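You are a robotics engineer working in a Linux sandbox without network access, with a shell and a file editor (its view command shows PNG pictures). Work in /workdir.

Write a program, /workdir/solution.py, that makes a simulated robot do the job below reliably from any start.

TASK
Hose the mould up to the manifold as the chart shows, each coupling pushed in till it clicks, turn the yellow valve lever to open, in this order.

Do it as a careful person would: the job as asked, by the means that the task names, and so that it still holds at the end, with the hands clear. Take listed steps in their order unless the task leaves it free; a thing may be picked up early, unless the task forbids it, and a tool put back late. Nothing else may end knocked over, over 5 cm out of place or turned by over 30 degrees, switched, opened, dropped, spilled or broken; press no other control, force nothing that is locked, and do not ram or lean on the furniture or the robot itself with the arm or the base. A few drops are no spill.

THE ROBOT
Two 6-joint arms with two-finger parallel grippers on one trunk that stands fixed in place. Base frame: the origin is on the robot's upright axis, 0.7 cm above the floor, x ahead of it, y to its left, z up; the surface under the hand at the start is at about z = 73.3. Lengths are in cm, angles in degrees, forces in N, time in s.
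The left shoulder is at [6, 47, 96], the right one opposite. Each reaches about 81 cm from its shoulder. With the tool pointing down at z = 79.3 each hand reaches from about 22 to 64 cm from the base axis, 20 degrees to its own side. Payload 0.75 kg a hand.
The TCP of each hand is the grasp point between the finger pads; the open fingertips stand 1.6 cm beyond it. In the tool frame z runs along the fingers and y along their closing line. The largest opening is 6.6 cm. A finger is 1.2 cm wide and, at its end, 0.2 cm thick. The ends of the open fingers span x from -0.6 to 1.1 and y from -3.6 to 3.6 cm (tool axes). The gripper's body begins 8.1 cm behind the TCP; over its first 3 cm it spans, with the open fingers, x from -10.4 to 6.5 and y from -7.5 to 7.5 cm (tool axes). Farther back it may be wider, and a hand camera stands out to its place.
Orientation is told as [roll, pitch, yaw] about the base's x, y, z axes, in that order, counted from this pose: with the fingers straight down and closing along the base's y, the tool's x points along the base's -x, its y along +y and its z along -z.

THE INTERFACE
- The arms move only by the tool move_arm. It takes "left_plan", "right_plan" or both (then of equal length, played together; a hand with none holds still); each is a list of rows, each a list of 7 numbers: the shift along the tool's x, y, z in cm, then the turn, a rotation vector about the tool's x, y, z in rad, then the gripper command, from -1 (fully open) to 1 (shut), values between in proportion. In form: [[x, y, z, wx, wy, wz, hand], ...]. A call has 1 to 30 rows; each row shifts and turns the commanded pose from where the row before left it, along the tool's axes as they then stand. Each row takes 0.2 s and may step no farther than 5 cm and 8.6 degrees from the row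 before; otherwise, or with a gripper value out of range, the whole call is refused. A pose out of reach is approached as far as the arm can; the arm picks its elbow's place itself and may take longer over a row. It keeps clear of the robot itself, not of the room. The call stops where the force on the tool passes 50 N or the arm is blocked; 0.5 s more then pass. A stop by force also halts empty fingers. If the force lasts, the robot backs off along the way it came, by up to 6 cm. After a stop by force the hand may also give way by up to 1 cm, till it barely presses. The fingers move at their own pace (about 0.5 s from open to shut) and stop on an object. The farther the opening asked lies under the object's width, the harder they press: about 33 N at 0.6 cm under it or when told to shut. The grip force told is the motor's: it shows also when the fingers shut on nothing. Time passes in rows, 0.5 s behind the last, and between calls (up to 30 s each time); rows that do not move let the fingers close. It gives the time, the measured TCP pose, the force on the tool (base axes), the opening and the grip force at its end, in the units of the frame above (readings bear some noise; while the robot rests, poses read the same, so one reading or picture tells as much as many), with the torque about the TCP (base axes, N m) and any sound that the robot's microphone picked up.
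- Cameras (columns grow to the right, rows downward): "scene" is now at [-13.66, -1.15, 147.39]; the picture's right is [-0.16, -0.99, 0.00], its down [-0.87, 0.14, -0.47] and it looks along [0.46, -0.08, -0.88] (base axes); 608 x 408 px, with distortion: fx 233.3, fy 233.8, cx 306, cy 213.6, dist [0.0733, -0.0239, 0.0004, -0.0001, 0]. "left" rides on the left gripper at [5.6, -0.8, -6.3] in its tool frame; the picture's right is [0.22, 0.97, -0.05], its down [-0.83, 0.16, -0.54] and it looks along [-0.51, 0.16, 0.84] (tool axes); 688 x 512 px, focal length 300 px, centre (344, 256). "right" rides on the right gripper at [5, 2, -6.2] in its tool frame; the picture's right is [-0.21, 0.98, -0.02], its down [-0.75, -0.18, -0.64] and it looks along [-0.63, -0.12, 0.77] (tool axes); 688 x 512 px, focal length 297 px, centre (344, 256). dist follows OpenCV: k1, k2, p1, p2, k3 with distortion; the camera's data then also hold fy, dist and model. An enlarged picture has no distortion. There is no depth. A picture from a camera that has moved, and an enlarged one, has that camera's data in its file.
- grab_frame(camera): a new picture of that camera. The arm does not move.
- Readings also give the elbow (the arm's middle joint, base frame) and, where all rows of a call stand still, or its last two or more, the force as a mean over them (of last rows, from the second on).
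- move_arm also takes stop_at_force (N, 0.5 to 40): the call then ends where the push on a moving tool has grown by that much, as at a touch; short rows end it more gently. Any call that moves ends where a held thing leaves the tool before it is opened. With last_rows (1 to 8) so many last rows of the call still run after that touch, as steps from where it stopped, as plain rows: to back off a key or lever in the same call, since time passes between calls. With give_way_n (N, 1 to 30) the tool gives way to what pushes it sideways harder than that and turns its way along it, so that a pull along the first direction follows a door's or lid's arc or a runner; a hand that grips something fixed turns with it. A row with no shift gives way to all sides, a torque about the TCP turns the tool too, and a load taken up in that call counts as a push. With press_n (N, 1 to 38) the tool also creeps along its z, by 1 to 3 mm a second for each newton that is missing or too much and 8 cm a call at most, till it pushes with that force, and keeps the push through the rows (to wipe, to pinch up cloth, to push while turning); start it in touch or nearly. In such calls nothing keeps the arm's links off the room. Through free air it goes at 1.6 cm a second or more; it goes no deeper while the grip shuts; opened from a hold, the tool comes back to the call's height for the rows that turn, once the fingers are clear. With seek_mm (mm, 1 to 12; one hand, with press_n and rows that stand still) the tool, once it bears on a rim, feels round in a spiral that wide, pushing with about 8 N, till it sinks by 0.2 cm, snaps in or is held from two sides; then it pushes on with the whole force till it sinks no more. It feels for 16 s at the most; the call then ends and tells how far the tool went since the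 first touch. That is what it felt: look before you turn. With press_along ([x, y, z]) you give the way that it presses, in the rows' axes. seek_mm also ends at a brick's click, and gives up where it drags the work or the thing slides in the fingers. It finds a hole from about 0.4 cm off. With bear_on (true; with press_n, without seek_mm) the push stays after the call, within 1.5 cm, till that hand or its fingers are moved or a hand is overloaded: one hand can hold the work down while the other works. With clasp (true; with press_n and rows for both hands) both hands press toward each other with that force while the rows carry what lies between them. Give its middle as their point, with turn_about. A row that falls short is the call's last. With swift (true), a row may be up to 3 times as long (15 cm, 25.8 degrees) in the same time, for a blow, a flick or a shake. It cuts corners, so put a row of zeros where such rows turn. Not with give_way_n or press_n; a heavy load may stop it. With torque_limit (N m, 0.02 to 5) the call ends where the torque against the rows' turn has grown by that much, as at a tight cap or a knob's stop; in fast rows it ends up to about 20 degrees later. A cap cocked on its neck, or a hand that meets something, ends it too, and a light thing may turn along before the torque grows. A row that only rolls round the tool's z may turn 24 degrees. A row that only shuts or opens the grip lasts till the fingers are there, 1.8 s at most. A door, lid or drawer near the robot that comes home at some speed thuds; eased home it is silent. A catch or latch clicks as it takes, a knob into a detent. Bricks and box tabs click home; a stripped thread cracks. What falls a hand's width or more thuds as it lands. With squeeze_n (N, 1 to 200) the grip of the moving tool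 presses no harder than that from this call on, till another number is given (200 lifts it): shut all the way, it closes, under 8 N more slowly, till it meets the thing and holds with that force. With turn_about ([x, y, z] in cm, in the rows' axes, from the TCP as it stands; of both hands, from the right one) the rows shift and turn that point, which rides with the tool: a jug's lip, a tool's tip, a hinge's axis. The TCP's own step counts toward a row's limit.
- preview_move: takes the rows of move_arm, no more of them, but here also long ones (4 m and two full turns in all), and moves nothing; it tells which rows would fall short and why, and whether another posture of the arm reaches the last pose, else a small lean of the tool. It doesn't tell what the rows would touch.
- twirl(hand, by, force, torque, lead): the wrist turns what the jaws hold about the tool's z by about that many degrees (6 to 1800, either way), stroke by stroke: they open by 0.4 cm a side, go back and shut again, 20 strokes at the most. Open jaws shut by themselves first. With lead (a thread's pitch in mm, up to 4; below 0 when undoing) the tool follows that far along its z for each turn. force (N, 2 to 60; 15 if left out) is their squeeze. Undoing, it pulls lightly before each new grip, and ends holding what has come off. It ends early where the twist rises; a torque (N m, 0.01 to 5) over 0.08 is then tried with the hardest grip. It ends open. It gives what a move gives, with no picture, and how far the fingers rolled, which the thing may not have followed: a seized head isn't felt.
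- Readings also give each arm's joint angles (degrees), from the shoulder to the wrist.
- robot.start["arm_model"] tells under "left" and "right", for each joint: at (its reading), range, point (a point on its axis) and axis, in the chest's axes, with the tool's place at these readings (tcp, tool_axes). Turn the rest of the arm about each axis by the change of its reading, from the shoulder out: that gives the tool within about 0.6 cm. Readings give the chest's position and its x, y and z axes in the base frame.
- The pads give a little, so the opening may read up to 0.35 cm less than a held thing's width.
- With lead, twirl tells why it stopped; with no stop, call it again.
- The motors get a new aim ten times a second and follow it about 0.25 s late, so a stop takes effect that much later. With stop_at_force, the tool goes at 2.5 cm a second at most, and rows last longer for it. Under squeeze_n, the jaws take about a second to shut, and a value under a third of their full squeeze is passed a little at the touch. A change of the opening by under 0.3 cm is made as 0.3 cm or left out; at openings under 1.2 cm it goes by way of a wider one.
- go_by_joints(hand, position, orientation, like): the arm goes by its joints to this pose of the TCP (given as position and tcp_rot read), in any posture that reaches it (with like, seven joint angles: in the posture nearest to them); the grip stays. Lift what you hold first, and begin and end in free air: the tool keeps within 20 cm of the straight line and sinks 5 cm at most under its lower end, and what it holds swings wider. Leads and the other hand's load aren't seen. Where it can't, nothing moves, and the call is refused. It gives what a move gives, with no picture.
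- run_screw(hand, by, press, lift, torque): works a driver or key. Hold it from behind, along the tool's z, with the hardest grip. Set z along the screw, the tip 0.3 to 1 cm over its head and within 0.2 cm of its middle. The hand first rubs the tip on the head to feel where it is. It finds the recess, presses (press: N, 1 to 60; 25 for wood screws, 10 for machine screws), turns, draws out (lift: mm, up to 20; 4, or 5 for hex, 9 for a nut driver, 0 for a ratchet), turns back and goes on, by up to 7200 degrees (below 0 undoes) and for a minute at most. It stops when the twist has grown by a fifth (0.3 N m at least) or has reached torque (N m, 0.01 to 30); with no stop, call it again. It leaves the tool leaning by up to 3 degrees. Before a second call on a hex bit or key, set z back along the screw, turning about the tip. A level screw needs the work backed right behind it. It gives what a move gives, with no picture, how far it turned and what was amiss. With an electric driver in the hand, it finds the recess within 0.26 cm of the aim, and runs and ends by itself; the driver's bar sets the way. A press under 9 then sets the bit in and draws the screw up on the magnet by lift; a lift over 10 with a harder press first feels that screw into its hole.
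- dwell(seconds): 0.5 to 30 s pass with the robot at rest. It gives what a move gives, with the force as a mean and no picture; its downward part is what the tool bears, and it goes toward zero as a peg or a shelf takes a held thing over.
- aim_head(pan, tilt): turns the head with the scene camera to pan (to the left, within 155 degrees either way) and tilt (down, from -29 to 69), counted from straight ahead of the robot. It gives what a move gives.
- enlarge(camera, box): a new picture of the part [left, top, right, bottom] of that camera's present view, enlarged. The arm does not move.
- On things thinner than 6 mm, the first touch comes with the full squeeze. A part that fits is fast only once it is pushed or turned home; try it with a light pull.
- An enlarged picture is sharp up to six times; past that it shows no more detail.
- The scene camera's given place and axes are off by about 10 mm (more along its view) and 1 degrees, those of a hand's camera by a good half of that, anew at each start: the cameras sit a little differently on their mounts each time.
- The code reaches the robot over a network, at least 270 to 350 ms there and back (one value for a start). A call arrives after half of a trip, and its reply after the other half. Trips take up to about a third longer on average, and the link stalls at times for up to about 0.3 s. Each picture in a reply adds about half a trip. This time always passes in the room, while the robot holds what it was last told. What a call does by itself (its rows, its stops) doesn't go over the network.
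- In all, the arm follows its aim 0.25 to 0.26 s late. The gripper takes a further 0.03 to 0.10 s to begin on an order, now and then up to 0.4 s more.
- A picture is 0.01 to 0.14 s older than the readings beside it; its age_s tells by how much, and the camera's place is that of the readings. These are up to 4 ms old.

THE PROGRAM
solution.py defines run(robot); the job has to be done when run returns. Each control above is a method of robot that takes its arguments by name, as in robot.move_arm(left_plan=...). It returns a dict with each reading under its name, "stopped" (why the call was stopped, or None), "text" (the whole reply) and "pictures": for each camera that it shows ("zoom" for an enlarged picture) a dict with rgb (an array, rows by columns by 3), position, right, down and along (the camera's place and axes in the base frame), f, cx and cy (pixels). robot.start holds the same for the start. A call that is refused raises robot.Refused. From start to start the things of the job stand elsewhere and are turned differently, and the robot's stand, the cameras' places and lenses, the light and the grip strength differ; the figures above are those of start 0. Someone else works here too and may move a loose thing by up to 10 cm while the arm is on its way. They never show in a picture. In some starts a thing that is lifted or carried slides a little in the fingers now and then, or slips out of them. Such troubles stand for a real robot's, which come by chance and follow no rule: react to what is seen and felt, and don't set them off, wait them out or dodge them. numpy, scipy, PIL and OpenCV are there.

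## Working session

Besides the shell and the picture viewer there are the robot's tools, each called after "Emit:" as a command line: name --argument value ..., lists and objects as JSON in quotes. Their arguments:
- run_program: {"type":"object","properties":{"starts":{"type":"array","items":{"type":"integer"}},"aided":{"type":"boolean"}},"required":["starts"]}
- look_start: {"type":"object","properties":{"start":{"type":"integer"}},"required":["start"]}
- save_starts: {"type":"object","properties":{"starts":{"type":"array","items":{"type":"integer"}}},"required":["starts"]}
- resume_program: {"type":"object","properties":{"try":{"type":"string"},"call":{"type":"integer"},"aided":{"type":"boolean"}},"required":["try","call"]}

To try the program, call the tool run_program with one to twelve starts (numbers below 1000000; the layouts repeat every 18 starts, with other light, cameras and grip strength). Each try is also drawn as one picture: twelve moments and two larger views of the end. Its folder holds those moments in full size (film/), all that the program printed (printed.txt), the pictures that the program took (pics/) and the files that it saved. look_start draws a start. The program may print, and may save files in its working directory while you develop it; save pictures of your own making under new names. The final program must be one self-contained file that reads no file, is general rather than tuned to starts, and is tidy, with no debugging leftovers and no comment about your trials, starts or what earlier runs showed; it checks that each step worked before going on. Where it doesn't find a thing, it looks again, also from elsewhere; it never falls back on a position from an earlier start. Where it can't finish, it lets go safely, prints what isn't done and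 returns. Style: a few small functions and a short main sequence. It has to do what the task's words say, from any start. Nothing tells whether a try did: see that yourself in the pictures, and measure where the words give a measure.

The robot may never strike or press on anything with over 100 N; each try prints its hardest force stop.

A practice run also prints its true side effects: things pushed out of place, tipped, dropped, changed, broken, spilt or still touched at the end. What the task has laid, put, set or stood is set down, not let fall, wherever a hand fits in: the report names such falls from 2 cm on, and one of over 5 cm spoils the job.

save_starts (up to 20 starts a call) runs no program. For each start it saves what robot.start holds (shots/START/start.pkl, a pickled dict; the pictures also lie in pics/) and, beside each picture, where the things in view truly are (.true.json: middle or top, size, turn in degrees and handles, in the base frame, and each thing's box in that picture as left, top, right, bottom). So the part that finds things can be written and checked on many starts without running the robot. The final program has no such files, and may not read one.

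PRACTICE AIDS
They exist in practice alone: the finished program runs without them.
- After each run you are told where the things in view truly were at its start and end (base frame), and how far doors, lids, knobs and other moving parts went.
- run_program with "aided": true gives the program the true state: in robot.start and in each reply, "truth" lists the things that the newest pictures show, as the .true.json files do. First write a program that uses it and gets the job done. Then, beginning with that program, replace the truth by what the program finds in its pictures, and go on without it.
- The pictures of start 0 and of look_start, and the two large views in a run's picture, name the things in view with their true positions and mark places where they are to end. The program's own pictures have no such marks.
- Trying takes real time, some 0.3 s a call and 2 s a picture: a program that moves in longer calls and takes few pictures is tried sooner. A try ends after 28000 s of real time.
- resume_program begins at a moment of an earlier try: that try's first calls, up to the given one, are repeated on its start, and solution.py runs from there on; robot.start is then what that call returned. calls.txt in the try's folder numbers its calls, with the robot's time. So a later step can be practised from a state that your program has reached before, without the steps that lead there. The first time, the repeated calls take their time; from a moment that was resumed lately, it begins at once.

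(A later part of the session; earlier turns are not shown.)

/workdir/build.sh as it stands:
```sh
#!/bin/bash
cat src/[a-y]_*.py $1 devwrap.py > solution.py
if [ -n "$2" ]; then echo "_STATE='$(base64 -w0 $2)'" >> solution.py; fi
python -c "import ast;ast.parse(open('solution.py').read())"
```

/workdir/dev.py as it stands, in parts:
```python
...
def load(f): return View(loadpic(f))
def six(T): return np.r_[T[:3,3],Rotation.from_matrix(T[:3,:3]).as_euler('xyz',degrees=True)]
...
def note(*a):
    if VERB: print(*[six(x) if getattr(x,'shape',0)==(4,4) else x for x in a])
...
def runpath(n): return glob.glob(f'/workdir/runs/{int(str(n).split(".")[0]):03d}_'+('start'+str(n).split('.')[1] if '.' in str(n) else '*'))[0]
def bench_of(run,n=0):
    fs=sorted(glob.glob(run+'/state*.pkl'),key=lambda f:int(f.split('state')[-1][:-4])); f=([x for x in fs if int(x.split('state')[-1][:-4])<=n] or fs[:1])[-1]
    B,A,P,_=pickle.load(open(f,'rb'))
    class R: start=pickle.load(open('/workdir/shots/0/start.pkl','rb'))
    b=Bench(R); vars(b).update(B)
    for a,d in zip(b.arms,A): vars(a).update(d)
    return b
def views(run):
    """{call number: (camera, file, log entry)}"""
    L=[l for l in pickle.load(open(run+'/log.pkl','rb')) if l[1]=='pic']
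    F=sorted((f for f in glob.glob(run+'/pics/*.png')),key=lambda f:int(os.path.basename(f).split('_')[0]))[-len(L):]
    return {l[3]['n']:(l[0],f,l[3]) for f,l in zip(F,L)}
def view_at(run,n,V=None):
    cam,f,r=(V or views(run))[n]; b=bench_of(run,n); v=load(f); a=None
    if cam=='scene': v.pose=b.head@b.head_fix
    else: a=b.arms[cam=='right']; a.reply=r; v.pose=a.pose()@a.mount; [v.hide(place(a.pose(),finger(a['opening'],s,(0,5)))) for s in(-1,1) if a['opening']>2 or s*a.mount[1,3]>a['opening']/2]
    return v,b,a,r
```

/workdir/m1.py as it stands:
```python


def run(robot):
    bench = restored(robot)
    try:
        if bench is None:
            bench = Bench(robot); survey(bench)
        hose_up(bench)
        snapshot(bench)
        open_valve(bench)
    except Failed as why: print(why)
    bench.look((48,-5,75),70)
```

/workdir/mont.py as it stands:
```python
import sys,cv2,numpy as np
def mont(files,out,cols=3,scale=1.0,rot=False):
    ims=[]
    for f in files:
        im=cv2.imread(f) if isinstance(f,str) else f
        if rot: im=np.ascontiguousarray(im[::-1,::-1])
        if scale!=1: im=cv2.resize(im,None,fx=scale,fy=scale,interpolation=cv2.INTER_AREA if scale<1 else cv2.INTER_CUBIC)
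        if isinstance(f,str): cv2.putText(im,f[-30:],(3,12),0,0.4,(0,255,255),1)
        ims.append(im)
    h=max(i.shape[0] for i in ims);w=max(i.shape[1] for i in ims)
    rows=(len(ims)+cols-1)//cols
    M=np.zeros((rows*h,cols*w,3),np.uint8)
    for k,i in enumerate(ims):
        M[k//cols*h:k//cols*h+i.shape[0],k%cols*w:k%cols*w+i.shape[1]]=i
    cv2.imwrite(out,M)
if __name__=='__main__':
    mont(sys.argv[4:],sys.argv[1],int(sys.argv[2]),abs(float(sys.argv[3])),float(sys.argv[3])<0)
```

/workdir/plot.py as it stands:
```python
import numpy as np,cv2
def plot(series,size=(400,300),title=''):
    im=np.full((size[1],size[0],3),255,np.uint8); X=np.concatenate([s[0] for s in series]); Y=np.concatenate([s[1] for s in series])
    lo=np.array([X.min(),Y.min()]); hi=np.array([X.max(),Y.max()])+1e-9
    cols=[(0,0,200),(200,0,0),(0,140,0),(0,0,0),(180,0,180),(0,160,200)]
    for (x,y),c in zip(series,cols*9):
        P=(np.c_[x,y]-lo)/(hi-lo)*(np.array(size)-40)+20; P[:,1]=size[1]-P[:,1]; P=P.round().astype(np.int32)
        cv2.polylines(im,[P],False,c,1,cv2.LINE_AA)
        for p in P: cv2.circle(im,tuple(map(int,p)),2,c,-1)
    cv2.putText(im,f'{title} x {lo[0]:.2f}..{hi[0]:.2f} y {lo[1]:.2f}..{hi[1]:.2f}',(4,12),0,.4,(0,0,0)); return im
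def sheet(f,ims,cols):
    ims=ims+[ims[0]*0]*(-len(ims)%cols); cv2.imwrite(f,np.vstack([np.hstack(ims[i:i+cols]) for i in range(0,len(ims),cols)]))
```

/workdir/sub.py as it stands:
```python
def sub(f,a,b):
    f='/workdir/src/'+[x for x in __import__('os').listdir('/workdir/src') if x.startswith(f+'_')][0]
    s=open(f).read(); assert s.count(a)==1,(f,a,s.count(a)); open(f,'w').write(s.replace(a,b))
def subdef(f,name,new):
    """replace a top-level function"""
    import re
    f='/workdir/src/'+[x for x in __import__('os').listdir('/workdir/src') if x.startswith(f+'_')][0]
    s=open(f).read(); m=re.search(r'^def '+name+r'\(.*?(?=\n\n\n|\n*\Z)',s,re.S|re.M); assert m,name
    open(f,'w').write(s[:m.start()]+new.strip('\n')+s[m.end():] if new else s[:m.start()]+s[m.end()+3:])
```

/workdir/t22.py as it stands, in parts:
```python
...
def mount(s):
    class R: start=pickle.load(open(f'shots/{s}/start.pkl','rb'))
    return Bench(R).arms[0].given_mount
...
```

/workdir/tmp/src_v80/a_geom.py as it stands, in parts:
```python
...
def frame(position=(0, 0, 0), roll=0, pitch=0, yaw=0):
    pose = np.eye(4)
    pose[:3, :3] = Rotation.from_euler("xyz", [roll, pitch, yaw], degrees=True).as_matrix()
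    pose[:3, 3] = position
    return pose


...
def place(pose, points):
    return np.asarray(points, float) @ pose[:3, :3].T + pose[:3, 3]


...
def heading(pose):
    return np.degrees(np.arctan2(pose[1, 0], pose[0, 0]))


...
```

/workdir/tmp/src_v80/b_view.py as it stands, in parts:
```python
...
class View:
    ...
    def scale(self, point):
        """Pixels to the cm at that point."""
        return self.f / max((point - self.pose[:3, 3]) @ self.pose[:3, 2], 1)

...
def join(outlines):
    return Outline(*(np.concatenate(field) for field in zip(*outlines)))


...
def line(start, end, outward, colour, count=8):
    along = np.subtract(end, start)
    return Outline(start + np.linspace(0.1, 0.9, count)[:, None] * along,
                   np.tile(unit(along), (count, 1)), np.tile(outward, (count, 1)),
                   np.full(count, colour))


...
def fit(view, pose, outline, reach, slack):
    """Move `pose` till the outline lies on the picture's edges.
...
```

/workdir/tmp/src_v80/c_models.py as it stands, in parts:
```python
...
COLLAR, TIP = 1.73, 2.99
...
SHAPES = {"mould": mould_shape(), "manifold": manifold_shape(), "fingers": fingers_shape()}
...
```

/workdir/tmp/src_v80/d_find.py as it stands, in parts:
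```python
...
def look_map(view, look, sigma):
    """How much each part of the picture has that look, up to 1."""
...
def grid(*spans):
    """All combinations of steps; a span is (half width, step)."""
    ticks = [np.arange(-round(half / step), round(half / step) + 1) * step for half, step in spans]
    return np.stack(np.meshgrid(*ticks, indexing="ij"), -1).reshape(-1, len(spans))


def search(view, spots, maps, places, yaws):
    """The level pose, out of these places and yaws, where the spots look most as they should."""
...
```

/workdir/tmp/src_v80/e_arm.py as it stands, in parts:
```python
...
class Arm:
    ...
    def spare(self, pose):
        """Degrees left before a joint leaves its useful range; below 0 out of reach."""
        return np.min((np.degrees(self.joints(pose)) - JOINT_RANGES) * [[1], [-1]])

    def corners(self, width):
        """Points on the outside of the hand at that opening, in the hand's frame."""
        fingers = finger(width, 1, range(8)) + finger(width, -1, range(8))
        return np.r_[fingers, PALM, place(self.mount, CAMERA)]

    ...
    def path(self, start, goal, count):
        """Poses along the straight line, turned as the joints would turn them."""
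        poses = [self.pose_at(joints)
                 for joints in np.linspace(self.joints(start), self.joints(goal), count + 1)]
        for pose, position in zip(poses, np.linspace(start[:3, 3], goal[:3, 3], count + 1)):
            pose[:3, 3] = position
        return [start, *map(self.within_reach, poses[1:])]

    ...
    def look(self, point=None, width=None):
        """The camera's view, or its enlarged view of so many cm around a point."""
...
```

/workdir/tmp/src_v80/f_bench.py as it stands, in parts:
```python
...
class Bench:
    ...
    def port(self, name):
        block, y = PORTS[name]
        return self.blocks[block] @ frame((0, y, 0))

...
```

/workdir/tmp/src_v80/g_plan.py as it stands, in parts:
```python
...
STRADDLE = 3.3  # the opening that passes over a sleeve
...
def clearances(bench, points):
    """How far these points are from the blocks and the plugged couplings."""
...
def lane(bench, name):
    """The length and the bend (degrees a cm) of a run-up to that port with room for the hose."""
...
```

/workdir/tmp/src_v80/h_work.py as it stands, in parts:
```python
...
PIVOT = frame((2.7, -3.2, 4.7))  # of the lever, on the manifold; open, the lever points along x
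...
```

View /workdir/tmp/m.png

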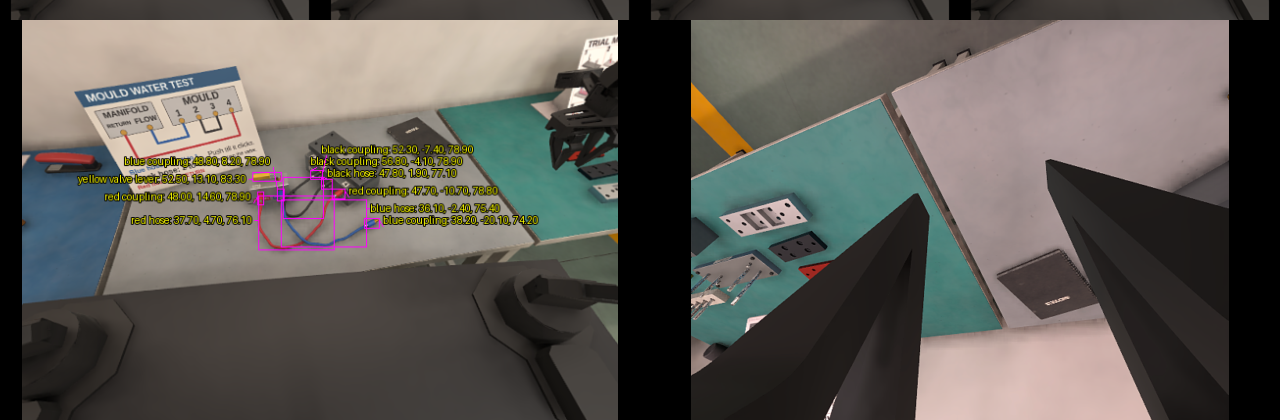

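```bash
cd /workdir && cat > t79.py <<'E'
from dev import *
b=bench_of(runpath('77.134')); b.plugged=set()
print([six(p) for p in b.blocks.values()], b.arms[0].links, [a.mount[:3,3] for a in b.arms])
for name in '123':
  print('port',name,six(b.port(name)),lane(b,name))
  for arm in b.arms:
    out=[]
    for tilt in range(-8,56,6):
      for back in (-0.4,0.5):
        grip=frame((back,0,-0.85),pitch=tilt)
        for roll in range(-60,61,6):
            sp=[];rm=[]
            for d in (-1.4,1.26):
                p=b.port(name)@frame((d-TIP,0,0),roll)@inv(grip)
                sp.append(arm.spare(p)); rm.append(clearances(b,place(p,arm.corners(STRADDLE))).min())
            out.append((min(min(sp)/25,2.5*(min(rm)-.2)),tilt,back,roll,min(sp),min(rm)))
    out.sort(reverse=True)
    print(arm.side,*[np.array(o) for o in out[:4]])
    ok=[o for o in out if o[0]>0.02]
    if ok: print('   least lean',np.array(min(ok,key=lambda o:np.hypot(o[1],o[3]))))
E
python t79.py
```

```text
Traceback (most recent call last):
  File "/workdir/t79.py", line 2, in <module>
    b=bench_of(runpath('77.134')); b.plugged=set()
  File "/workdir/dev.py", line 32, in bench_of
    fs=sorted(glob.glob(run+'/state*.pkl'),key=lambda f:int(f.split('state')[-1][:-4])); f=([x for x in fs if int(x.split('state')[-1][:-4])<=n] or fs[:1])[-1]
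                                                                                           ~~~~~~~~~~~~~~~~~~~~~~~~~~~~~~~~~~~~~~~~~~~~~~~~~~~~~~~~~~~~~~~~^^^^
IndexError: list index out of range
```

```bash
cd /workdir && for d in runs/*; do n=${d##*start}; if [ $((n%18)) -eq 8 ]; then echo $d $(ls $d | grep -c state); fi; done
```

```text
runs/005_start8 0
runs/045_start8 6
runs/051_start44 54
runs/054_start116 0
runs/055_start44 0
runs/068_start134 0
runs/071_start134 0
runs/072_start134 0
runs/073_start134 0
runs/077_start134 0
runs/080_start152 0
```

```bash
cd /workdir && sed -i "s/77.134/51.44/" t79.py && python t79.py; python su.py 51.44 | tr '|' '\n' | head -30
```

```text
[array([49.17, 11.45, 79.11,  0.  ,  0.  ,  6.41]), array([ 54.86,  -6.84,  79.15,   0.  ,   0.  , -54.55])] [30.59 30.   19.98] [array([-4.61, -1.06,  6.09]), array([-4.86,  1.37,  6.75])]
port 1 [ 61.7   -1.97  79.15   0.     0.   -54.55] (1.4, 0)
left [-0.04 22.   -0.4   6.   -1.    0.93] [-0.04 22.   -0.4   0.   -1.    1.09] [-0.04 22.   -0.4  -6.   -1.    1.09] [-0.04 16.    0.5  12.   -1.    1.  ]
right [ 0.17 10.    0.5  54.    4.14  0.47] [ 0.1  16.   -0.4  54.    2.54  0.7 ] [ 0.1  10.    0.5  48.    2.47  0.86] [ 0.05 16.    0.5  54.    1.18  1.03]
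   least lean [ 0.1  10.    0.5  48.    2.47  0.86]
port 2 [ 57.14  -5.21  79.15   0.     0.   -54.55] (3, 0)
left [ 0.29 46.    0.5  30.    7.13  0.55] [ 0.26 46.   -0.4  30.    6.43  0.72] [ 0.25 46.   -0.4   0.    6.16  0.42] [ 0.23 40.    0.5  18.    5.84  0.78]
   least lean [ 0.03 34.    0.5   6.    0.76  0.63]
right [ 0.55 10.    0.5  42.   13.8   0.86] [ 0.54  4.    0.5  36.   13.52  0.44] [ 0.5  16.   -0.4  42.   12.54  0.71] [ 0.47 10.    0.5  36.   11.81  1.03]
   least lean [ 0.28 -2.    0.5  24.    7.02  0.38]
port 3 [ 52.58  -8.46  79.15   0.     0.   -54.55] (3, 0)
left [ 0.31 46.    0.5  24.    7.83  1.63] [ 0.3  46.   -0.4  24.    7.59  1.01] [ 0.3  46.    0.5  30.    7.47  1.63] [ 0.29 46.   -0.4  -6.    7.21  1.01]
   least lean [ 0.11 34.    0.5   0.    2.87  1.78]
right [ 0.83 16.   -0.4  36.   20.72  0.77] [ 0.82 10.    0.5  30.   20.51  1.18] [ 0.81 16.    0.5  36.   20.2   1.63] [ 0.78  4.    0.5  30.   19.52  0.66]
   least lean [ 0.23 -2.    0.5   6.    5.86  1.02]
051_start44 @50 shift black l t22 
 @72 3 r0.3 t28 F72 STOP FAIL did not click in port 3 
 @119 ? F72 FAIL did not click in port 3 
 @152 ? dn5 [-1.1 0.1 0.2] op3.2 FAIL coupling was not gripped 
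 @175 ? dn5 [-1.1 0.2 0.1] op3.2 FAIL coupling was not gripped 
 @198 ? dn5 [-1.1 0.1 0.2] op3.23 FAIL coupling was not gripped 
 @221 ? dn5 [-1.4 0.2 0.2] op3.2 FAIL coupling was not gripped 
 @244 ? dn5 [-1.2 0.1 0. ] op3.23 FAIL coupling was not gripped 
 @267 shift black l t22 
 @289 2 r0.6 t22 runs6/1 F72 FAIL did not click in port 2 
 @348 ? F72 FAIL did not click in port 2 
 @381 ? F72 FAIL did not click in port 2 
 @414 ? F72 FAIL did not click in port 2 
 @447 ? op1.72 F72 FAIL did not click in port 2 
 @480 ? F72 FAIL did not click in port 2 
 @513 ? F72 FAIL did not click in port 2 
 @546 RET l1.0 t16 F24 
 @580 shift blue r t16 
 @601 FLO l0.8 t10 F16 
 @634 ? FAIL o hand can get at port 1 
 @636 ? FAIL o hand can get at port 1 
 @638 ? FAIL o hand can get at port 1 
 @640 ? FAIL o hand can get at port 1 
 @642 ? FAIL o hand can get at port 1 
 @644 ? FAIL o hand can get at port 1 
 @646 ? FAIL o hand can get at port 1 
 @648 ? FAIL o hand can get at port 1 
 @650 4 r1.0 t16 F72 FAIL did not click in port 4 
 @703 ? F16 
 @722 ? dn5 [-0.9 0.1 0.1] op3.17 FAIL coupling was not gripped 
```

Emit:
run_program --starts '[156,157,158,159,160,161,162,163,164,165,166,167]'

```text
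start 156: the program ran to its end; ended at 721 s after 373 calls; force stops 0; side effects: none; picture: runs/081_start156/film.png
truly, at the start (base frame, cm): black hose middle [41.9, 17.8, 75.4]; black coupling middle [50.2, 20.0, 75.8], turned -108.0 degrees; black coupling middle [53.4, 17.7, 75.8], turned -70.0 degrees; red hose middle [27.2, -9.7, 75.4]; red coupling middle [39.0, 3.1, 75.8], turned -81.0 degrees; red coupling middle [37.6, -22.5, 75.8], turned -98.0 degrees; blue hose middle [31.4, -22.9, 75.7]; blue coupling middle [41.4, -16.0, 75.8], turned -89.0 degrees; blue coupling middle [42.5, -26.4, 75.8], turned -72.0 degrees; yellow valve lever middle [54.0, 3.2, 84.8], turned to 0.0 degrees (shut 0.0, open 90.0); steel mould middle [56.9, -23.5, 80.2], turned -115.0 degrees
truly, at the end (base frame, cm): black hose middle [39.5, -15.7, 78.7]; black coupling middle [50.1, -17.3, 80.4], turned -116.0 degrees; black coupling middle [47.7, -22.4, 80.4], turned -114.0 degrees; red hose middle [38.4, -8.8, 79.7]; red coupling middle [50.0, 5.6, 80.4], turned -96.0 degrees; red coupling middle [45.4, -27.5, 80.5], turned -115.0 degrees; blue hose middle [41.4, -5.7, 79.4]; blue coupling middle [52.4, -12.2, 80.4], turned 69.0 degrees; blue coupling middle [49.2, -0.7, 80.5], turned -96.0 degrees; yellow valve lever middle [57.9, -1.7, 84.8], turned to 90.0 degrees (shut 0.0, open 90.0)
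truly, parts that move: yellow valve lever turns from 0 (shut) to 90 (open) degrees: 0 at the start, 0 to 90 on the way, 90 at the end

start 157: the program ran to its end; ended at 725 s after 387 calls; force stops 0; side effects: none; picture: runs/081_start157/film.png
truly, at the start (base frame, cm): black hose middle [30.4, 10.5, 74.3]; black coupling middle [40.0, 17.4, 74.7], turned -77.0 degrees; black coupling middle [41.3, 7.5, 74.7], turned -80.0 degrees; red hose middle [25.6, -14.1, 74.3]; red coupling middle [37.5, -6.9, 74.7], turned -114.0 degrees; red coupling middle [35.8, -26.7, 74.7], turned -100.0 degrees; blue hose middle [25.1, -39.5, 74.3]; blue coupling middle [38.6, -36.4, 74.7], turned -102.0 degrees; blue coupling middle [32.4, -45.9, 74.7], turned -82.0 degrees; yellow valve lever middle [50.2, -0.1, 83.7], turned to 0.0 degrees (shut 0.0, open 90.0); steel mould middle [51.8, -23.7, 79.1], turned -63.0 degrees
truly, at the end (base frame, cm): black hose middle [34.7, -32.4, 77.8]; black coupling middle [42.6, -25.2, 79.3], turned -65.0 degrees; black coupling middle [45.2, -30.2, 79.3], turned -63.0 degrees; red hose middle [40.6, -17.7, 80.0]; red coupling middle [45.9, 1.9, 79.4], turned -89.0 degrees; red coupling middle [47.7, -35.1, 79.4], turned -64.0 degrees; blue hose middle [33.0, -13.4, 79.1]; blue coupling middle [40.1, -20.2, 79.3], turned 116.0 degrees; blue coupling middle [45.9, -4.5, 79.4], turned -91.0 degrees; yellow valve lever middle [54.6, -4.6, 83.7], turned to 90.0 degrees (shut 0.0, open 90.0); red tape gun middle [39.5, 74.1, 76.7], turned 4.0 degrees
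truly, parts that move: yellow valve lever turns from 0 (shut) to 90 (open) degrees: 0 at the start, 0 to 90 on the way, 90 at the end

start 158: the program ran to its end; ended at 690 s after 383 calls; force stops 0; side effects: none; picture: runs/081_start158/film.png
truly, at the start (base frame, cm): black hose middle [24.6, 27.0, 74.4]; black coupling middle [37.3, 24.8, 74.7], turned -118.0 degrees; black coupling middle [28.0, 16.4, 74.7], turned -129.0 degrees; red hose middle [29.8, 0.3, 74.3]; red coupling middle [38.8, 15.5, 74.7], turned -61.0 degrees; red coupling middle [41.5, -6.0, 74.7], turned -57.0 degrees; blue hose middle [28.0, -35.1, 74.4]; blue coupling middle [38.6, -34.7, 74.7], turned -130.0 degrees; blue coupling middle [36.7, -44.7, 74.7], turned -109.0 degrees; yellow valve lever middle [49.3, 8.0, 83.8], turned to 0.0 degrees (shut 0.0, open 90.0); steel mould middle [55.0, -17.0, 79.1], turned -103.0 degrees
truly, at the end (base frame, cm): black hose middle [37.0, -12.3, 76.9]; black coupling middle [47.0, -12.3, 79.4], turned -104.0 degrees; black coupling middle [45.7, -17.8, 79.4], turned -103.0 degrees; red hose middle [35.8, -5.8, 78.4]; red coupling middle [45.1, 10.1, 79.4], turned -91.0 degrees; red coupling middle [44.5, -23.2, 79.4], turned -103.0 degrees; blue hose middle [36.2, -1.6, 76.9]; blue coupling middle [44.9, 3.7, 79.4], turned -92.0 degrees; blue coupling middle [48.3, -6.9, 79.4], turned -102.0 degrees; yellow valve lever middle [53.7, 3.4, 83.8], turned to 90.0 degrees (shut 0.0, open 90.0)
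truly, parts that move: yellow valve lever turns from 0 (shut) to 90 (open) degrees: 0 at the start, 0 to 90 on the way, 90 at the end
Port 4: the red coupling was not gripped.

start 159: the program ran to its end; ended at 543 s after 301 calls; force stops 0; side effects: none; picture: runs/081_start159/film.png
truly, at the start (base frame, cm): black hose middle [38.4, 29.3, 73.7]; black coupling middle [45.2, 39.0, 74.1], turned -58.0 degrees; black coupling middle [49.5, 30.1, 74.1], turned -57.0 degrees; red hose middle [26.1, 6.7, 73.7]; red coupling middle [39.1, 14.1, 74.1], turned -109.0 degrees; red coupling middle [35.5, -4.8, 74.1], turned -92.0 degrees; blue hose middle [31.1, -24.7, 73.7]; blue coupling middle [35.1, -12.4, 74.1], turned -59.0 degrees; blue coupling middle [45.8, -28.0, 74.1], turned -78.0 degrees; yellow valve lever middle [52.7, 14.9, 83.2], turned to 0.0 degrees (shut 0.0, open 90.0); steel mould middle [60.9, -9.7, 78.5], turned -32.0 degrees
truly, at the end (base frame, cm): black hose middle [50.7, -25.9, 77.4]; black coupling middle [53.8, -15.6, 78.8], turned -33.0 degrees; black coupling middle [58.5, -18.7, 78.8], turned -32.0 degrees; red hose middle [33.6, 3.1, 75.1]; red coupling middle [48.5, 17.1, 78.8], turned -93.0 degrees; red coupling middle [30.3, -18.7, 74.1], turned -163.0 degrees; blue hose middle [40.8, -3.1, 77.5]; blue coupling middle [48.0, 10.7, 78.8], turned -94.0 degrees; blue coupling middle [49.0, -12.7, 78.8], turned -33.0 degrees; yellow valve lever middle [52.7, 14.9, 83.2], turned to 0.0 degrees (shut 0.0, open 90.0)
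truly, parts that move: yellow valve lever turns from 0 (shut) to 90 (open) degrees: 0 at the start, 0 to 0 on the way, 0 at the end
Port 4: the red hose is too short for the way the mould stands.
Stopped: the valve has to stay shut while a port is empty. Not done: port 4, the valve.

start 160: the program ran to its end; ended at 694 s after 360 calls; force stops 0; side effects: none; picture: runs/081_start160/film.png
truly, at the start (base frame, cm): black hose middle [27.8, 9.9, 75.0]; black coupling middle [38.1, 16.3, 75.3], turned -80.0 degrees; black coupling middle [38.0, 7.2, 75.3], turned -74.0 degrees; red hose middle [31.1, -14.2, 74.9]; red coupling middle [39.3, -0.7, 75.3], turned -75.0 degrees; red coupling middle [44.9, -22.0, 75.3], turned -75.0 degrees; blue hose middle [31.3, -39.3, 75.0]; blue coupling middle [36.0, -27.6, 75.3], turned -53.0 degrees; blue coupling middle [40.8, -35.3, 75.3], turned -25.0 degrees; yellow valve lever middle [49.9, 4.7, 84.4], turned to 0.0 degrees (shut 0.0, open 90.0); steel mould middle [58.3, -20.1, 79.7], turned -105.0 degrees
truly, at the end (base frame, cm): black hose middle [39.9, -15.1, 78.3]; black coupling middle [50.5, -15.0, 80.0], turned -106.0 degrees; black coupling middle [49.0, -20.5, 80.0], turned -105.0 degrees; red hose middle [36.9, -9.3, 78.5]; red coupling middle [45.5, 6.2, 80.0], turned -85.0 degrees; red coupling middle [47.6, -25.9, 80.0], turned -105.0 degrees; blue hose middle [38.9, -6.2, 77.6]; blue coupling middle [46.0, -0.2, 80.0], turned -85.0 degrees; blue coupling middle [52.0, -9.7, 80.0], turned -104.0 degrees; yellow valve lever middle [54.8, 0.6, 84.4], turned to 90.0 degrees (shut 0.0, open 90.0); red tape gun middle [31.5, 77.3, 77.3], turned 10.0 degrees
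truly, parts that move: yellow valve lever turns from 0 (shut) to 90 (open) degrees: 0 at the start, 0 to 90 on the way, 90 at the end

start 161: the program ran to its end; ended at 760 s after 408 calls; force stops 0; side effects: none; picture: runs/081_start161/film.png
truly, at the start (base frame, cm): black hose middle [24.9, 20.9, 75.0]; black coupling middle [36.4, 21.1, 75.3], turned -109.0 degrees; black coupling middle [33.5, 17.4, 75.3], turned -80.0 degrees; red hose middle [34.1, -14.0, 74.9]; red coupling middle [39.4, 2.6, 75.3], turned -54.0 degrees; red coupling middle [47.8, -19.2, 75.3], turned -55.0 degrees; blue hose middle [33.1, -40.1, 75.0]; blue coupling middle [41.1, -32.3, 75.3], turned -77.0 degrees; blue coupling middle [44.4, -38.5, 75.3], turned -51.0 degrees; yellow valve lever middle [50.5, 8.9, 84.4], turned to 0.0 degrees (shut 0.0, open 90.0)
truly, at the end (base frame, cm): black hose middle [44.3, -5.0, 77.4]; black coupling middle [54.8, -6.5, 80.0], turned -118.0 degrees; black coupling middle [52.1, -11.5, 80.0], turned -116.0 degrees; red hose middle [37.8, -1.2, 77.7]; red coupling middle [46.4, 11.2, 80.0], turned -96.0 degrees; red coupling middle [49.5, -16.5, 80.0], turned -117.0 degrees; blue hose middle [42.1, 0.7, 77.9]; blue coupling middle [45.7, 4.9, 80.0], turned -96.0 degrees; blue coupling middle [57.3, -1.6, 80.0], turned -115.0 degrees; yellow valve lever middle [54.5, 4.0, 84.4], turned to 90.0 degrees (shut 0.0, open 90.0)
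truly, parts that move: yellow valve lever turns from 0 (shut) to 90 (open) degrees: 0 at the start, 0 to 90 on the way, 90 at the end
Port 2: the coupling did not click in port 2.

start 162: the program ran to its end; ended at 798 s after 424 calls; force stops 0; side effects: none; picture: runs/081_start162/film.png
truly, at the start (base frame, cm): black hose middle [26.9, 6.2, 73.8]; black coupling middle [27.6, 19.0, 74.2], turned -30.0 degrees; black coupling middle [40.2, 7.7, 74.2], turned -60.0 degrees; red hose middle [38.6, -11.0, 73.8]; red coupling middle [48.9, -1.0, 74.2], turned -99.0 degrees; red coupling middle [50.9, -21.9, 74.2], turned -91.0 degrees; blue hose middle [31.9, -35.3, 73.8]; blue coupling middle [41.1, -28.0, 74.2], turned -96.0 degrees; blue coupling middle [43.8, -43.8, 74.2], turned -103.0 degrees; yellow valve lever middle [54.1, 10.2, 83.3], turned to 0.0 degrees (shut 0.0, open 90.0)
truly, at the end (base frame, cm): black hose middle [45.7, -22.7, 77.0]; black coupling middle [53.7, -15.8, 78.8], turned -67.0 degrees; black coupling middle [56.1, -20.9, 78.9], turned -66.0 degrees; red hose middle [48.6, -8.6, 79.4]; red coupling middle [49.6, 11.6, 78.9], turned -82.0 degrees; red coupling middle [58.4, -26.0, 78.9], turned -67.0 degrees; blue hose middle [40.8, -4.7, 77.5]; blue coupling middle [51.4, -10.7, 78.8], turned 114.0 degrees; blue coupling middle [50.2, 5.3, 78.8], turned 96.0 degrees; yellow valve lever middle [59.0, 6.1, 83.3], turned to 90.0 degrees (shut 0.0, open 90.0)
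truly, parts that move: yellow valve lever turns from 0 (shut) to 90 (open) degrees: 0 at the start, 0 to 90 on the way, 90 at the end

start 163: the program ran to its end; ended at 729 s after 402 calls; force stops 0; side effects: none; picture: runs/081_start163/film.png
truly, at the start (base frame, cm): black hose middle [37.2, 20.6, 73.8]; black coupling middle [48.2, 25.4, 74.1], turned -89.0 degrees; black coupling middle [46.9, 16.0, 74.1], turned -84.0 degrees; red hose middle [32.3, -0.3, 73.7]; red coupling middle [44.8, 10.3, 74.1], turned -100.0 degrees; red coupling middle [39.9, -17.9, 74.1], turned -126.0 degrees; blue hose middle [35.3, -17.1, 74.0]; blue coupling middle [43.3, -23.8, 74.1], turned -175.0 degrees; blue coupling middle [33.7, -30.7, 74.1], turned -162.0 degrees; yellow valve lever middle [55.3, 10.6, 83.2], turned to 0.0 degrees (shut 0.0, open 90.0)
truly, at the end (base frame, cm): black hose middle [41.7, -14.7, 76.8]; black coupling middle [51.9, -11.8, 78.8], turned -91.0 degrees; black coupling middle [51.9, -17.5, 78.8], turned -89.0 degrees; red hose middle [43.4, -5.6, 78.2]; red coupling middle [50.8, 12.3, 78.8], turned -86.0 degrees; red coupling middle [52.1, -23.0, 78.8], turned -90.0 degrees; blue hose middle [41.0, -0.5, 76.7]; blue coupling middle [51.2, 6.0, 78.8], turned -88.0 degrees; blue coupling middle [51.9, -6.3, 78.8], turned -89.0 degrees; yellow valve lever middle [60.0, 6.3, 83.2], turned to 90.0 degrees (shut 0.0, open 90.0)
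truly, parts that move: yellow valve lever turns from 0 (shut) to 90 (open) degrees: 0 at the start, 0 to 90 on the way, 90 at the end

start 164: the program ran to its end; ended at 845 s after 468 calls; force stops 1, the hardest at 50 N; side effects: none; picture: runs/081_start164/film.png
truly, at the start (base frame, cm): black hose middle [36.5, 12.3, 75.1]; black coupling middle [43.1, 22.6, 75.4], turned -58.0 degrees; black coupling middle [48.3, 11.3, 75.4], turned -67.0 degrees; red hose middle [25.0, -6.8, 75.0]; red coupling middle [39.3, 5.3, 75.4], turned -79.0 degrees; red coupling middle [31.5, -22.8, 75.4], turned -115.0 degrees; blue hose middle [32.4, -47.2, 75.1]; blue coupling middle [35.7, -35.2, 75.4], turned -53.0 degrees; blue coupling middle [45.1, -45.2, 75.4], turned -47.0 degrees; yellow valve lever middle [53.0, 0.2, 84.5], turned to 0.0 degrees (shut 0.0, open 90.0)
truly, at the end (base frame, cm): black hose middle [40.2, -23.1, 78.2]; black coupling middle [50.7, -21.8, 80.1], turned -100.0 degrees; black coupling middle [49.9, -27.4, 80.1], turned -99.0 degrees; red hose middle [40.6, -14.8, 79.5]; red coupling middle [48.7, 2.3, 80.1], turned -92.0 degrees; red coupling middle [49.0, -32.9, 80.1], turned -100.0 degrees; blue hose middle [39.6, -10.2, 77.7]; blue coupling middle [48.4, -4.0, 80.1], turned -93.0 degrees; blue coupling middle [51.6, -16.4, 80.1], turned -98.0 degrees; yellow valve lever middle [57.2, -4.5, 84.5], turned to 90.0 degrees (shut 0.0, open 90.0); red tape gun middle [45.2, 74.7, 77.4], turned 2.0 degrees
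truly, parts that move: yellow valve lever turns from 0 (shut) to 90 (open) degrees: 0 at the start, 0 to 90 on the way, 90 at the end

start 165: the program ran to its end; ended at 757 s after 415 calls; force stops 0; side effects: none; picture: runs/081_start165/film.png
truly, at the start (base frame, cm): black hose middle [28.8, 33.8, 73.7]; black coupling middle [36.6, 26.3, 74.1], turned -156.0 degrees; black coupling middle [31.8, 23.7, 74.1], turned -141.0 degrees; red hose middle [25.5, -1.5, 73.7]; red coupling middle [33.8, 7.4, 74.1], turned -102.0 degrees; red coupling middle [38.5, -4.8, 74.1], turned -50.0 degrees; blue hose middle [26.9, -23.5, 73.7]; blue coupling middle [35.8, -23.3, 74.1], turned -129.0 degrees; blue coupling middle [38.2, -28.6, 74.1], turned -92.0 degrees; yellow valve lever middle [51.6, 15.5, 83.2], turned to 0.0 degrees (shut 0.0, open 90.0); steel mould middle [57.0, -9.2, 78.5], turned -79.0 degrees
truly, at the end (base frame, cm): black hose middle [38.5, -13.4, 76.6]; black coupling middle [47.8, -8.2, 78.8], turned -79.0 degrees; black coupling middle [48.9, -13.8, 78.8], turned -78.0 degrees; red hose middle [42.2, -1.0, 78.9]; red coupling middle [47.5, 17.8, 78.8], turned -94.0 degrees; red coupling middle [50.0, -19.2, 78.8], turned -79.0 degrees; blue hose middle [36.5, 4.2, 76.7]; blue coupling middle [46.8, 11.5, 78.8], turned -96.0 degrees; blue coupling middle [46.7, -2.7, 78.8], turned -78.0 degrees; yellow valve lever middle [55.6, 10.5, 83.2], turned to 90.0 degrees (shut 0.0, open 90.0)
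truly, parts that move: yellow valve lever turns from 0 (shut) to 90 (open) degrees: 0 at the start, 0 to 90 on the way, 90 at the end

start 166: the program ran to its end; ended at 569 s after 328 calls; force stops 0; side effects: none; picture: runs/081_start166/film.png
truly, at the start (base frame, cm): black hose middle [31.3, 11.1, 74.6]; black coupling middle [42.6, 17.0, 74.9], turned -88.0 degrees; black coupling middle [40.1, 2.1, 74.9], turned -110.0 degrees; red hose middle [30.7, -18.4, 74.5]; red coupling middle [41.3, -5.1, 74.9], turned -71.0 degrees; red coupling middle [42.2, -25.7, 74.9], turned -67.0 degrees; blue hose middle [27.8, -25.3, 74.8]; blue coupling middle [40.3, -20.1, 74.9], turned -97.0 degrees; blue coupling middle [36.0, -35.5, 74.9], turned -109.0 degrees; yellow valve lever middle [52.6, 3.2, 84.0], turned to 0.0 degrees (shut 0.0, open 90.0); steel mould middle [56.8, -22.1, 79.3], turned -77.0 degrees
truly, at the end (base frame, cm): black hose middle [38.3, -26.6, 77.8]; black coupling middle [47.6, -21.4, 79.6], turned -78.0 degrees; black coupling middle [48.8, -26.9, 79.6], turned -76.0 degrees; red hose middle [42.2, -14.5, 80.0]; red coupling middle [48.1, 4.7, 79.6], turned -83.0 degrees; red coupling middle [50.2, -32.2, 79.6], turned -78.0 degrees; blue hose middle [37.3, -10.8, 79.3]; blue coupling middle [46.3, -15.9, 79.5], turned 104.0 degrees; blue coupling middle [48.6, -1.6, 79.6], turned -84.0 degrees; yellow valve lever middle [57.4, -0.9, 84.0], turned to 90.0 degrees (shut 0.0, open 90.0); red tape gun middle [35.1, 76.1, 76.9], turned 9.0 degrees
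truly, parts that move: yellow valve lever turns from 0 (shut) to 90 (open) degrees: 0 at the start, 0 to 90 on the way, 90 at the end

start 167: the program ran to its end; ended at 666 s after 367 calls; force stops 0; side effects: none; picture: runs/081_start167/film.png
truly, at the start (base frame, cm): black hose middle [31.5, 29.2, 74.6]; black coupling middle [43.7, 31.3, 74.9], turned -111.0 degrees; black coupling middle [37.5, 18.0, 74.9], turned -123.0 degrees; red hose middle [26.5, -10.9, 74.5]; red coupling middle [34.5, 4.3, 74.9], turned -65.0 degrees; red coupling middle [40.1, -19.9, 74.9], turned -82.0 degrees; blue hose middle [33.3, -26.9, 75.0]; blue coupling middle [43.8, -26.3, 75.0], turned -126.0 degrees; blue coupling middle [43.0, -34.5, 74.9], turned -99.0 degrees; yellow valve lever middle [46.5, 6.8, 84.0], turned to 0.0 degrees (shut 0.0, open 90.0)
truly, at the end (base frame, cm): black hose middle [46.9, -22.5, 77.7]; black coupling middle [53.5, -14.2, 79.6], turned -55.0 degrees; black coupling middle [56.7, -18.8, 79.6], turned -55.0 degrees; red hose middle [45.2, -9.6, 80.0]; red coupling middle [42.1, 8.6, 79.7], turned -88.0 degrees; red coupling middle [59.9, -23.3, 79.6], turned -56.0 degrees; blue hose middle [37.2, -8.0, 77.4]; blue coupling middle [50.3, -9.6, 79.6], turned 125.0 degrees; blue coupling middle [42.2, 2.3, 79.6], turned -88.0 degrees; yellow valve lever middle [51.0, 2.4, 84.0], turned to 90.0 degrees (shut 0.0, open 90.0); red tape gun middle [33.8, 80.7, 76.9], turned 5.0 degrees
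truly, parts that move: yellow valve lever turns from 0 (shut) to 90 (open) degrees: 0 at the start, 0 to 90 on the way, 90 at the end
```

```bash
cd /workdir && ls runs/081_start164; grep -n -i "stop" runs/081_start164/calls.txt | head; cat t76.py; cat t53.py; cat runs/081_start164/printed.txt | head
```

```text
calls.txt
film
film.png
pics
printed.txt
solution.py
from dev import *
run=runpath(sys.argv[1])
for l in pickle.load(open(run+'/log.pkl','rb')):
    r=l[3]
    if l[1]=='call' and int(sys.argv[2])<=r['n']<=int(sys.argv[3]):
        s=l[2].get('hand') or list(l[2])[0][:-5]
        print(r['n'],l[0][:4],s[0],r[s+'_position'],np.round(r[s+'_wrist_force']).astype(int),np.delete(np.round(r[s+'_joint angles']).astype(int),2),r[s+'_opening'],*[x[:170] for x in r['text'].split('\n') if 'reach' in x or 'stopped' in x])
# t53.py folder cols scale n... : the program's own pictures by file number
import sys,glob,cv2,json,numpy as np
from plot import sheet
run=glob.glob(f'/workdir/runs/{int(sys.argv[1].split(".")[0]):03d}_start{sys.argv[1].split(".")[1]}')[0]
F={int(f.split('/')[-1][:3]):f for f in glob.glob(run+'/pics/*.png')}
if len(sys.argv)==2:
    print(' '.join(f"{n}{'H' if json.load(open(F[n][:-3]+'json'))['position'][2]>130 else 'h'}" for n in sorted(F))); sys.exit()
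s=float(sys.argv[3]); ims=[]
for n in map(int,sys.argv[4:]):
    n=max(k for k in F if k<=n); im=cv2.imread(F[n])
    if json.load(open(F[n][:-3]+'json'))['position'][2]<130: im=im[::-1,::-1]
    im=cv2.resize((255*(im/255)**.8).astype(np.uint8),(int(688*s),int(688*s*im.shape[0]/im.shape[1])),interpolation=cv2.INTER_AREA)
    cv2.putText(im,str(n),(3,14),0,.5,(0,255,255),1); ims.append(im)
h=max(i.shape[0] for i in ims); sheet('tmp/m.png',[np.pad(i,((0,h-i.shape[0]),(0,0),(0,0))) for i in ims],int(sys.argv[2]))
```

```bash
cd /workdir && python t53.py 81.164; awk '{printf "%s", ($4=="move_arm"?"m":$4=="enlarge"?"E":$4=="grab_frame"?"g":$4=="go_by_joints"?"J"$1" ":"?")}' runs/081_start164/calls.txt
```

```text
0h 2h 6h 10H 11H 12H 13H 16h 18h 21h 23h 26h 32h 34h 37h 39h 42h 44h 47h 49h 53H 54H 55H 57H 58H 59H 62h 64h 67h 81H 82H 84H 85H 86H 87H 90h 92h 94h 101h 104h 108h 122H 123H 124H 125H 128h 130h 132h 139h 143h 146h 161H 162H 163H 164H 167h 169h 171h 177h 180h 183h 189h 192h 204H 205H 206H 207H 210h 212h 214h 220h 223h 226h 239H 240H 241H 242H 245h 247h 249h 254h 258h 261h 274H 275H 276H 277H 289H 290H 291H 292H 294h 297h 299h 304h 307h 310h 323H 324H 325H 377H 425H 472H 519H
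mgJ3 mgJ6 ?gEEEmEmEmEmEmEmJ23 mEmEmEmEmEmEmEmEmJ41 EEEEEEmgmgmgmmmmmmmmmJ63 EEEEEEmgmgmgmmmmEmmEmmEmmmmmmmmmmJ97 EEEEmgmgmgmmmmmEmmEmmEmmmmmmmmmmmJ131 EEEEmgmgmgmmmmEmmEmmEmmmmEmmEmmmmmmmmmJ170 EEEEmgmgmgmmmmEmmEmmEmmmmmmmmmmJ202 EEEEmgmgmgmmmmEmmEmmEmmmmmmmmmmJ234 EEEEmmmmmmmmmJ248 EEEEmgmgmgmmmmEmmEmmEmmmmmmmmmmJ280 EEEmmmmmmmmmmmmmmmmmmmmmmmmmmmmmmmmmmmmmmmmmmmmmmmJ331 EmmmmmmmmmmmmmmmmmmmmmmmmmmmmmmmmmmmmmmmmmmmmJ377 EmmmmmmmmmmmmmmmmmmmmmmmmmmmmmmmmmmmmmmmmmmmJ422 EmmmmmmmmmmmmmmmmmmmmmmmmmmmmmmmmmmmmmmmmmmmJ467 E
```

```bash
cd /workdir && rm -f tmp/m.png; python t53.py 81.164 3 0.7 325 377 425 472 519; sed -n '315,331p;366,377p;410,422p;455,468p' runs/081_start164/calls.txt | awk '{printf "%s:%.1f ", $1, $2-p; p=$2}'
```

```text
315:585.1 316:2.1 317:2.1 318:2.1 319:2.1 320:2.1 321:1.5 322:1.2 323:1.4 324:1.3 325:1.2 326:1.4 327:2.1 328:1.2 329:2.1 330:1.5 331:2.3 366:58.4 367:1.3 368:1.2 369:1.3 370:1.2 371:1.2 372:4.6 373:1.9 374:1.3 375:2.1 376:1.6 377:2.3 410:54.9 411:1.3 412:1.3 413:1.3 414:1.3 415:1.3 416:1.2 417:4.3 418:1.8 419:1.3 420:2.1 421:1.6 422:2.4 455:55.1 456:1.2 457:1.3 458:1.3 459:1.3 460:1.4 461:1.3 462:4.4 463:1.9 464:1.3 465:2.1 466:1.7 467:2.3 468:0.3 
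```

View /workdir/tmp/m.png

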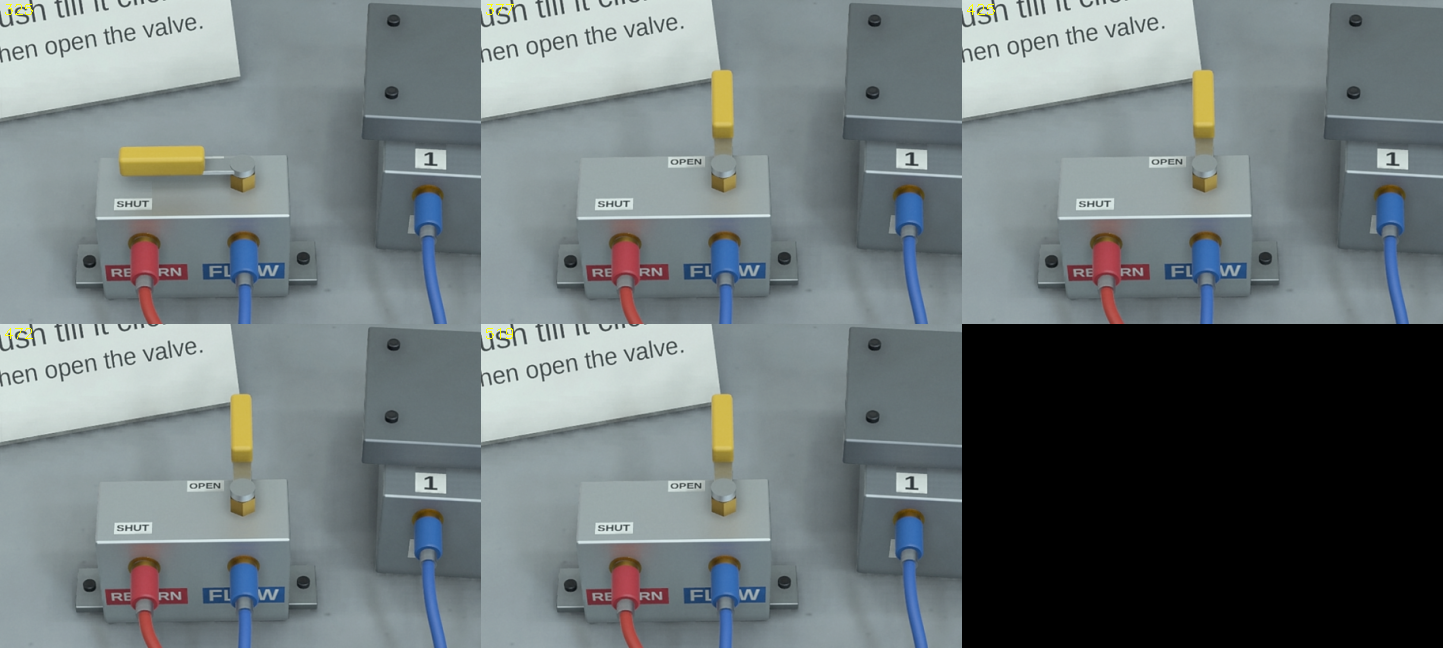

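```bash
cd /workdir && cat devwrap.py | head -70
```

```text
import pickle as _pk
class _Spy:
    def __init__(s,r): s._r=r; s.start=r.start; s.Refused=r.Refused; s.log=[]; s.last=r.start; s.n=0; s.truth=r.start.get('truth')
    def __getattr__(s,name):
        f=getattr(s._r,name)
        def g(**k):
            r=f(**k); s.n+=1
            slim=lambda d:{a:b for a,b in d.items() if a not in('pictures','arm_model')}
            if 'time' in r: s.last=r
            if r.get('pictures'): s.truth=r.get('truth'); s.log.append((k['camera'],'pic',k,{**slim(s.last),'truth':s.truth,'n':s.n}))
            else: s.log.append((name,'call',k,{**slim(r),'n':s.n}))
            return r
        return g
_run=run
def run(robot):
    global SPY
    SPY=_Spy(robot); np.set_printoptions(precision=2,suppress=True,linewidth=200)
    try: _run(SPY)
    finally:
        _pk.dump(SPY.log,open('log.pkl','wb')); _pk.dump(_notes,open('notes.pkl','wb'))
        open('notes.txt','w').write('\n'.join(' '.join(' '.join(str(six(x) if getattr(x,'shape',0)==(4,4) else round(x,2) if isinstance(x,float) else x).split()) for x in n) for n in _notes)+'\n')
_notes=[]
def six(T): return np.r_[T[:3,3],Rotation.from_matrix(T[:3,:3]).as_euler('xyz',degrees=True)]
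def note(*a): _notes.append((SPY.n,*a))
def truths(colour): return [(t['centre'],t['yaw']+90,t.get('tilt')) for t in SPY.truth or [] if t['name']==colour+' coupling']
def snapshot(b):
    keep=lambda o:{k:v for k,v in vars(o).items() if k not in('robot','reply','arms')}
    _pk.dump((keep(b),[keep(a) for a in b.arms],{k:{**{x:y for x,y in p.items() if x!='rgb'},'shape':np.shape(p['rgb'])} for k,p in SPY.start['pictures'].items()},SPY.n),open(f'state{SPY.n}.pkl','wb')); note('SNAP')
def restored(robot):
    if '_STATE' not in globals(): return None
    import base64
    B,A,P,SPY.n=_pk.loads(base64.b64decode(_STATE)); robot.start={**robot.start,'pictures':{k:{**p,'rgb':np.zeros(p['shape'],np.uint8)} for k,p in P.items()}}
    b=Bench(robot); vars(b).update(B)
    for a,d in zip(b.arms,A): vars(a).update(d)
    return b
```

```bash
cd /workdir && cat > t80.py <<'E'
from dev import *
rows=[]
for run in sorted(glob.glob('/workdir/runs/0[5-7]*')):
    if not os.path.exists(run+'/notes.pkl') or not glob.glob(run+'/state*.pkl'): continue
    N=[n for n in pickle.load(open(run+'/notes.pkl','rb')) if n[1]=='lever']
    if not N: continue
    try: V=views(run)
    except Exception: continue
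    for n in N:
        v,b,_,r=view_at(run,n[0],V)
        t=[t for t in r['truth'] or [] if 'lever' in t['name']]
        rows.append((run[14:],n[0],n[3],V[n[0]][1],v.pose,b.blocks['manifold'],t[0] if t else None))
pickle.dump(rows,open('tmp/levers.pkl','wb')); print(len(rows),rows[-1][-1])
E
python t80.py
```

```text
248 {'name': 'yellow valve lever', 'centre': [57.2, -4.5, 84.5], 'handles': [[58.1, -4.6, 84.6]], 'moves': 'turns', 'axis': [0.0, 0.0, -1.0], 'pivot': [52.7, -4.3, 83.8], 'now': 90.0, 'shut_open': [0.0, 90.0]}
```

```bash
cd /workdir && cat > t81.py <<'E'
from dev import *
rows=pickle.load(open('tmp/levers.pkl','rb')); E=[]
spots = [(point, "brass", 1 / 9) for point in (5, 0, 0) + grid((1.5, 1.5), (0.5, 0.5), (0, 1))]
LEVER=join(line((2.8,s*0.7,0),(7.4,s*0.7,0),(0,s,0),'brass',15) for s in(-1,1))
for run,n,a,f,cam,man,t in rows:
    if t is None: continue
    v=load(f); v.pose=cam; pivot=man@PIVOT
    maps={"brass": look_map(v, "brass", 0.3 * v.scale(pivot[:3, 3]))}
    seen,h=fit(v,man,SHAPES['manifold'].outline,0.6,(0.5,0.5,0.2,0.1,0.1,1)); p2=seen@PIVOT
    _,l=search(v,spots,maps,p2[None,:3,3],heading(p2)+np.arange(-9,99,.5)); a2=heading(inv(p2)@l)
    l,h=fit(v,pivot@frame(yaw=a),LEVER,0.5,(0.1,0.5,0.1,0.1,0.1,5)); a3=heading(inv(pivot)@l)
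    tr=90-t['now']; E.append((tr,a-tr,a2-tr,a3-tr,h.mean()))
E=np.array(E)
for sel in (E[:,0]<0.5,E[:,0]>89,(E[:,0]>.5)&(E[:,0]<89)):
    print(sel.sum()); print(np.percentile(E[sel],[0,5,50,95,100],axis=0).T)
E
python t81.py
```

```text
112
[[ 0.    0.    0.    0.    0.3 ]
 [-2.   -1.   -0.    1.    1.  ]
 [-1.5  -1.   -0.5   0.5   0.5 ]
 [-3.19 -0.69 -0.1   0.32  0.81]
 [ 0.5   0.55  1.    1.    1.  ]]
117
[[90.   90.   90.   90.   90.  ]
 [-4.   -4.   -1.    0.    2.  ]
 [-2.   -2.   -1.   -0.5   0.  ]
 [-1.06 -0.87 -0.16  0.49  0.73]
 [ 0.    0.5   0.5   0.5   0.53]]
19
[[ 0.8   1.34 65.   74.19 76.8 ]
 [-3.1  -2.29 -0.6   0.22  0.4 ]
 [-2.2  -1.84 -0.6   0.1   0.1 ]
 [-0.85 -0.84 -0.21  0.21  0.21]
 [ 0.5   0.5   1.    1.    1.  ]]
```

```bash
cd /workdir && cat > tmp/ed.py <<'E'
from sub import sub
sub('h','''def inspect(bench):
''','''def see_block(bench, block, point):
    """The head's view of that point of a block, the block's pose in it and how well it fits."""
    pose = bench.blocks[block]
    view = bench.look(place(pose, point), 30)
    seen, hits = fit(view, pose, SHAPES[block].outline, 0.6, (0.5, 0.5, 0.2, 0.1, 0.1, 1))
    note('block', block, inv(pose) @ seen, hits.mean())  #DEV
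    return view, seen, hits.mean()


def inspect(bench):
''')
sub('h','''        view = bench.look(place(pose, (-1, 0, 0)), 30)
        seen, hits = fit(view, pose, SHAPES[block].outline, 0.6, (0.5, 0.5, 0.2, 0.1, 0.1, 1))
        note('block', block, inv(pose) @ seen, hits.mean())  #DEV
        if hits.mean() < 0.17:
''','''        view, seen, score = see_block(bench, block, (-1, 0, 0))
        if score < 0.17:
''')
sub('h','''    pivot = bench.blocks["manifold"] @ PIVOT
    view = bench.look(pivot[:3, 3], 30)
    spots =''','''    view, manifold, _ = see_block(bench, "manifold", PIVOT[:3, 3])
    pivot = manifold @ PIVOT
    spots =''')
E
PYTHONPATH=. python tmp/ed.py; ./build.sh m1.py; python -c "
for L in (17,12,16,14,2,7): print([n for n in range(400,440) if n%18==L])"
```

```text
[413, 431]
[408, 426]
[412, 430]
[410, 428]
[416, 434]
[403, 421, 439]
```

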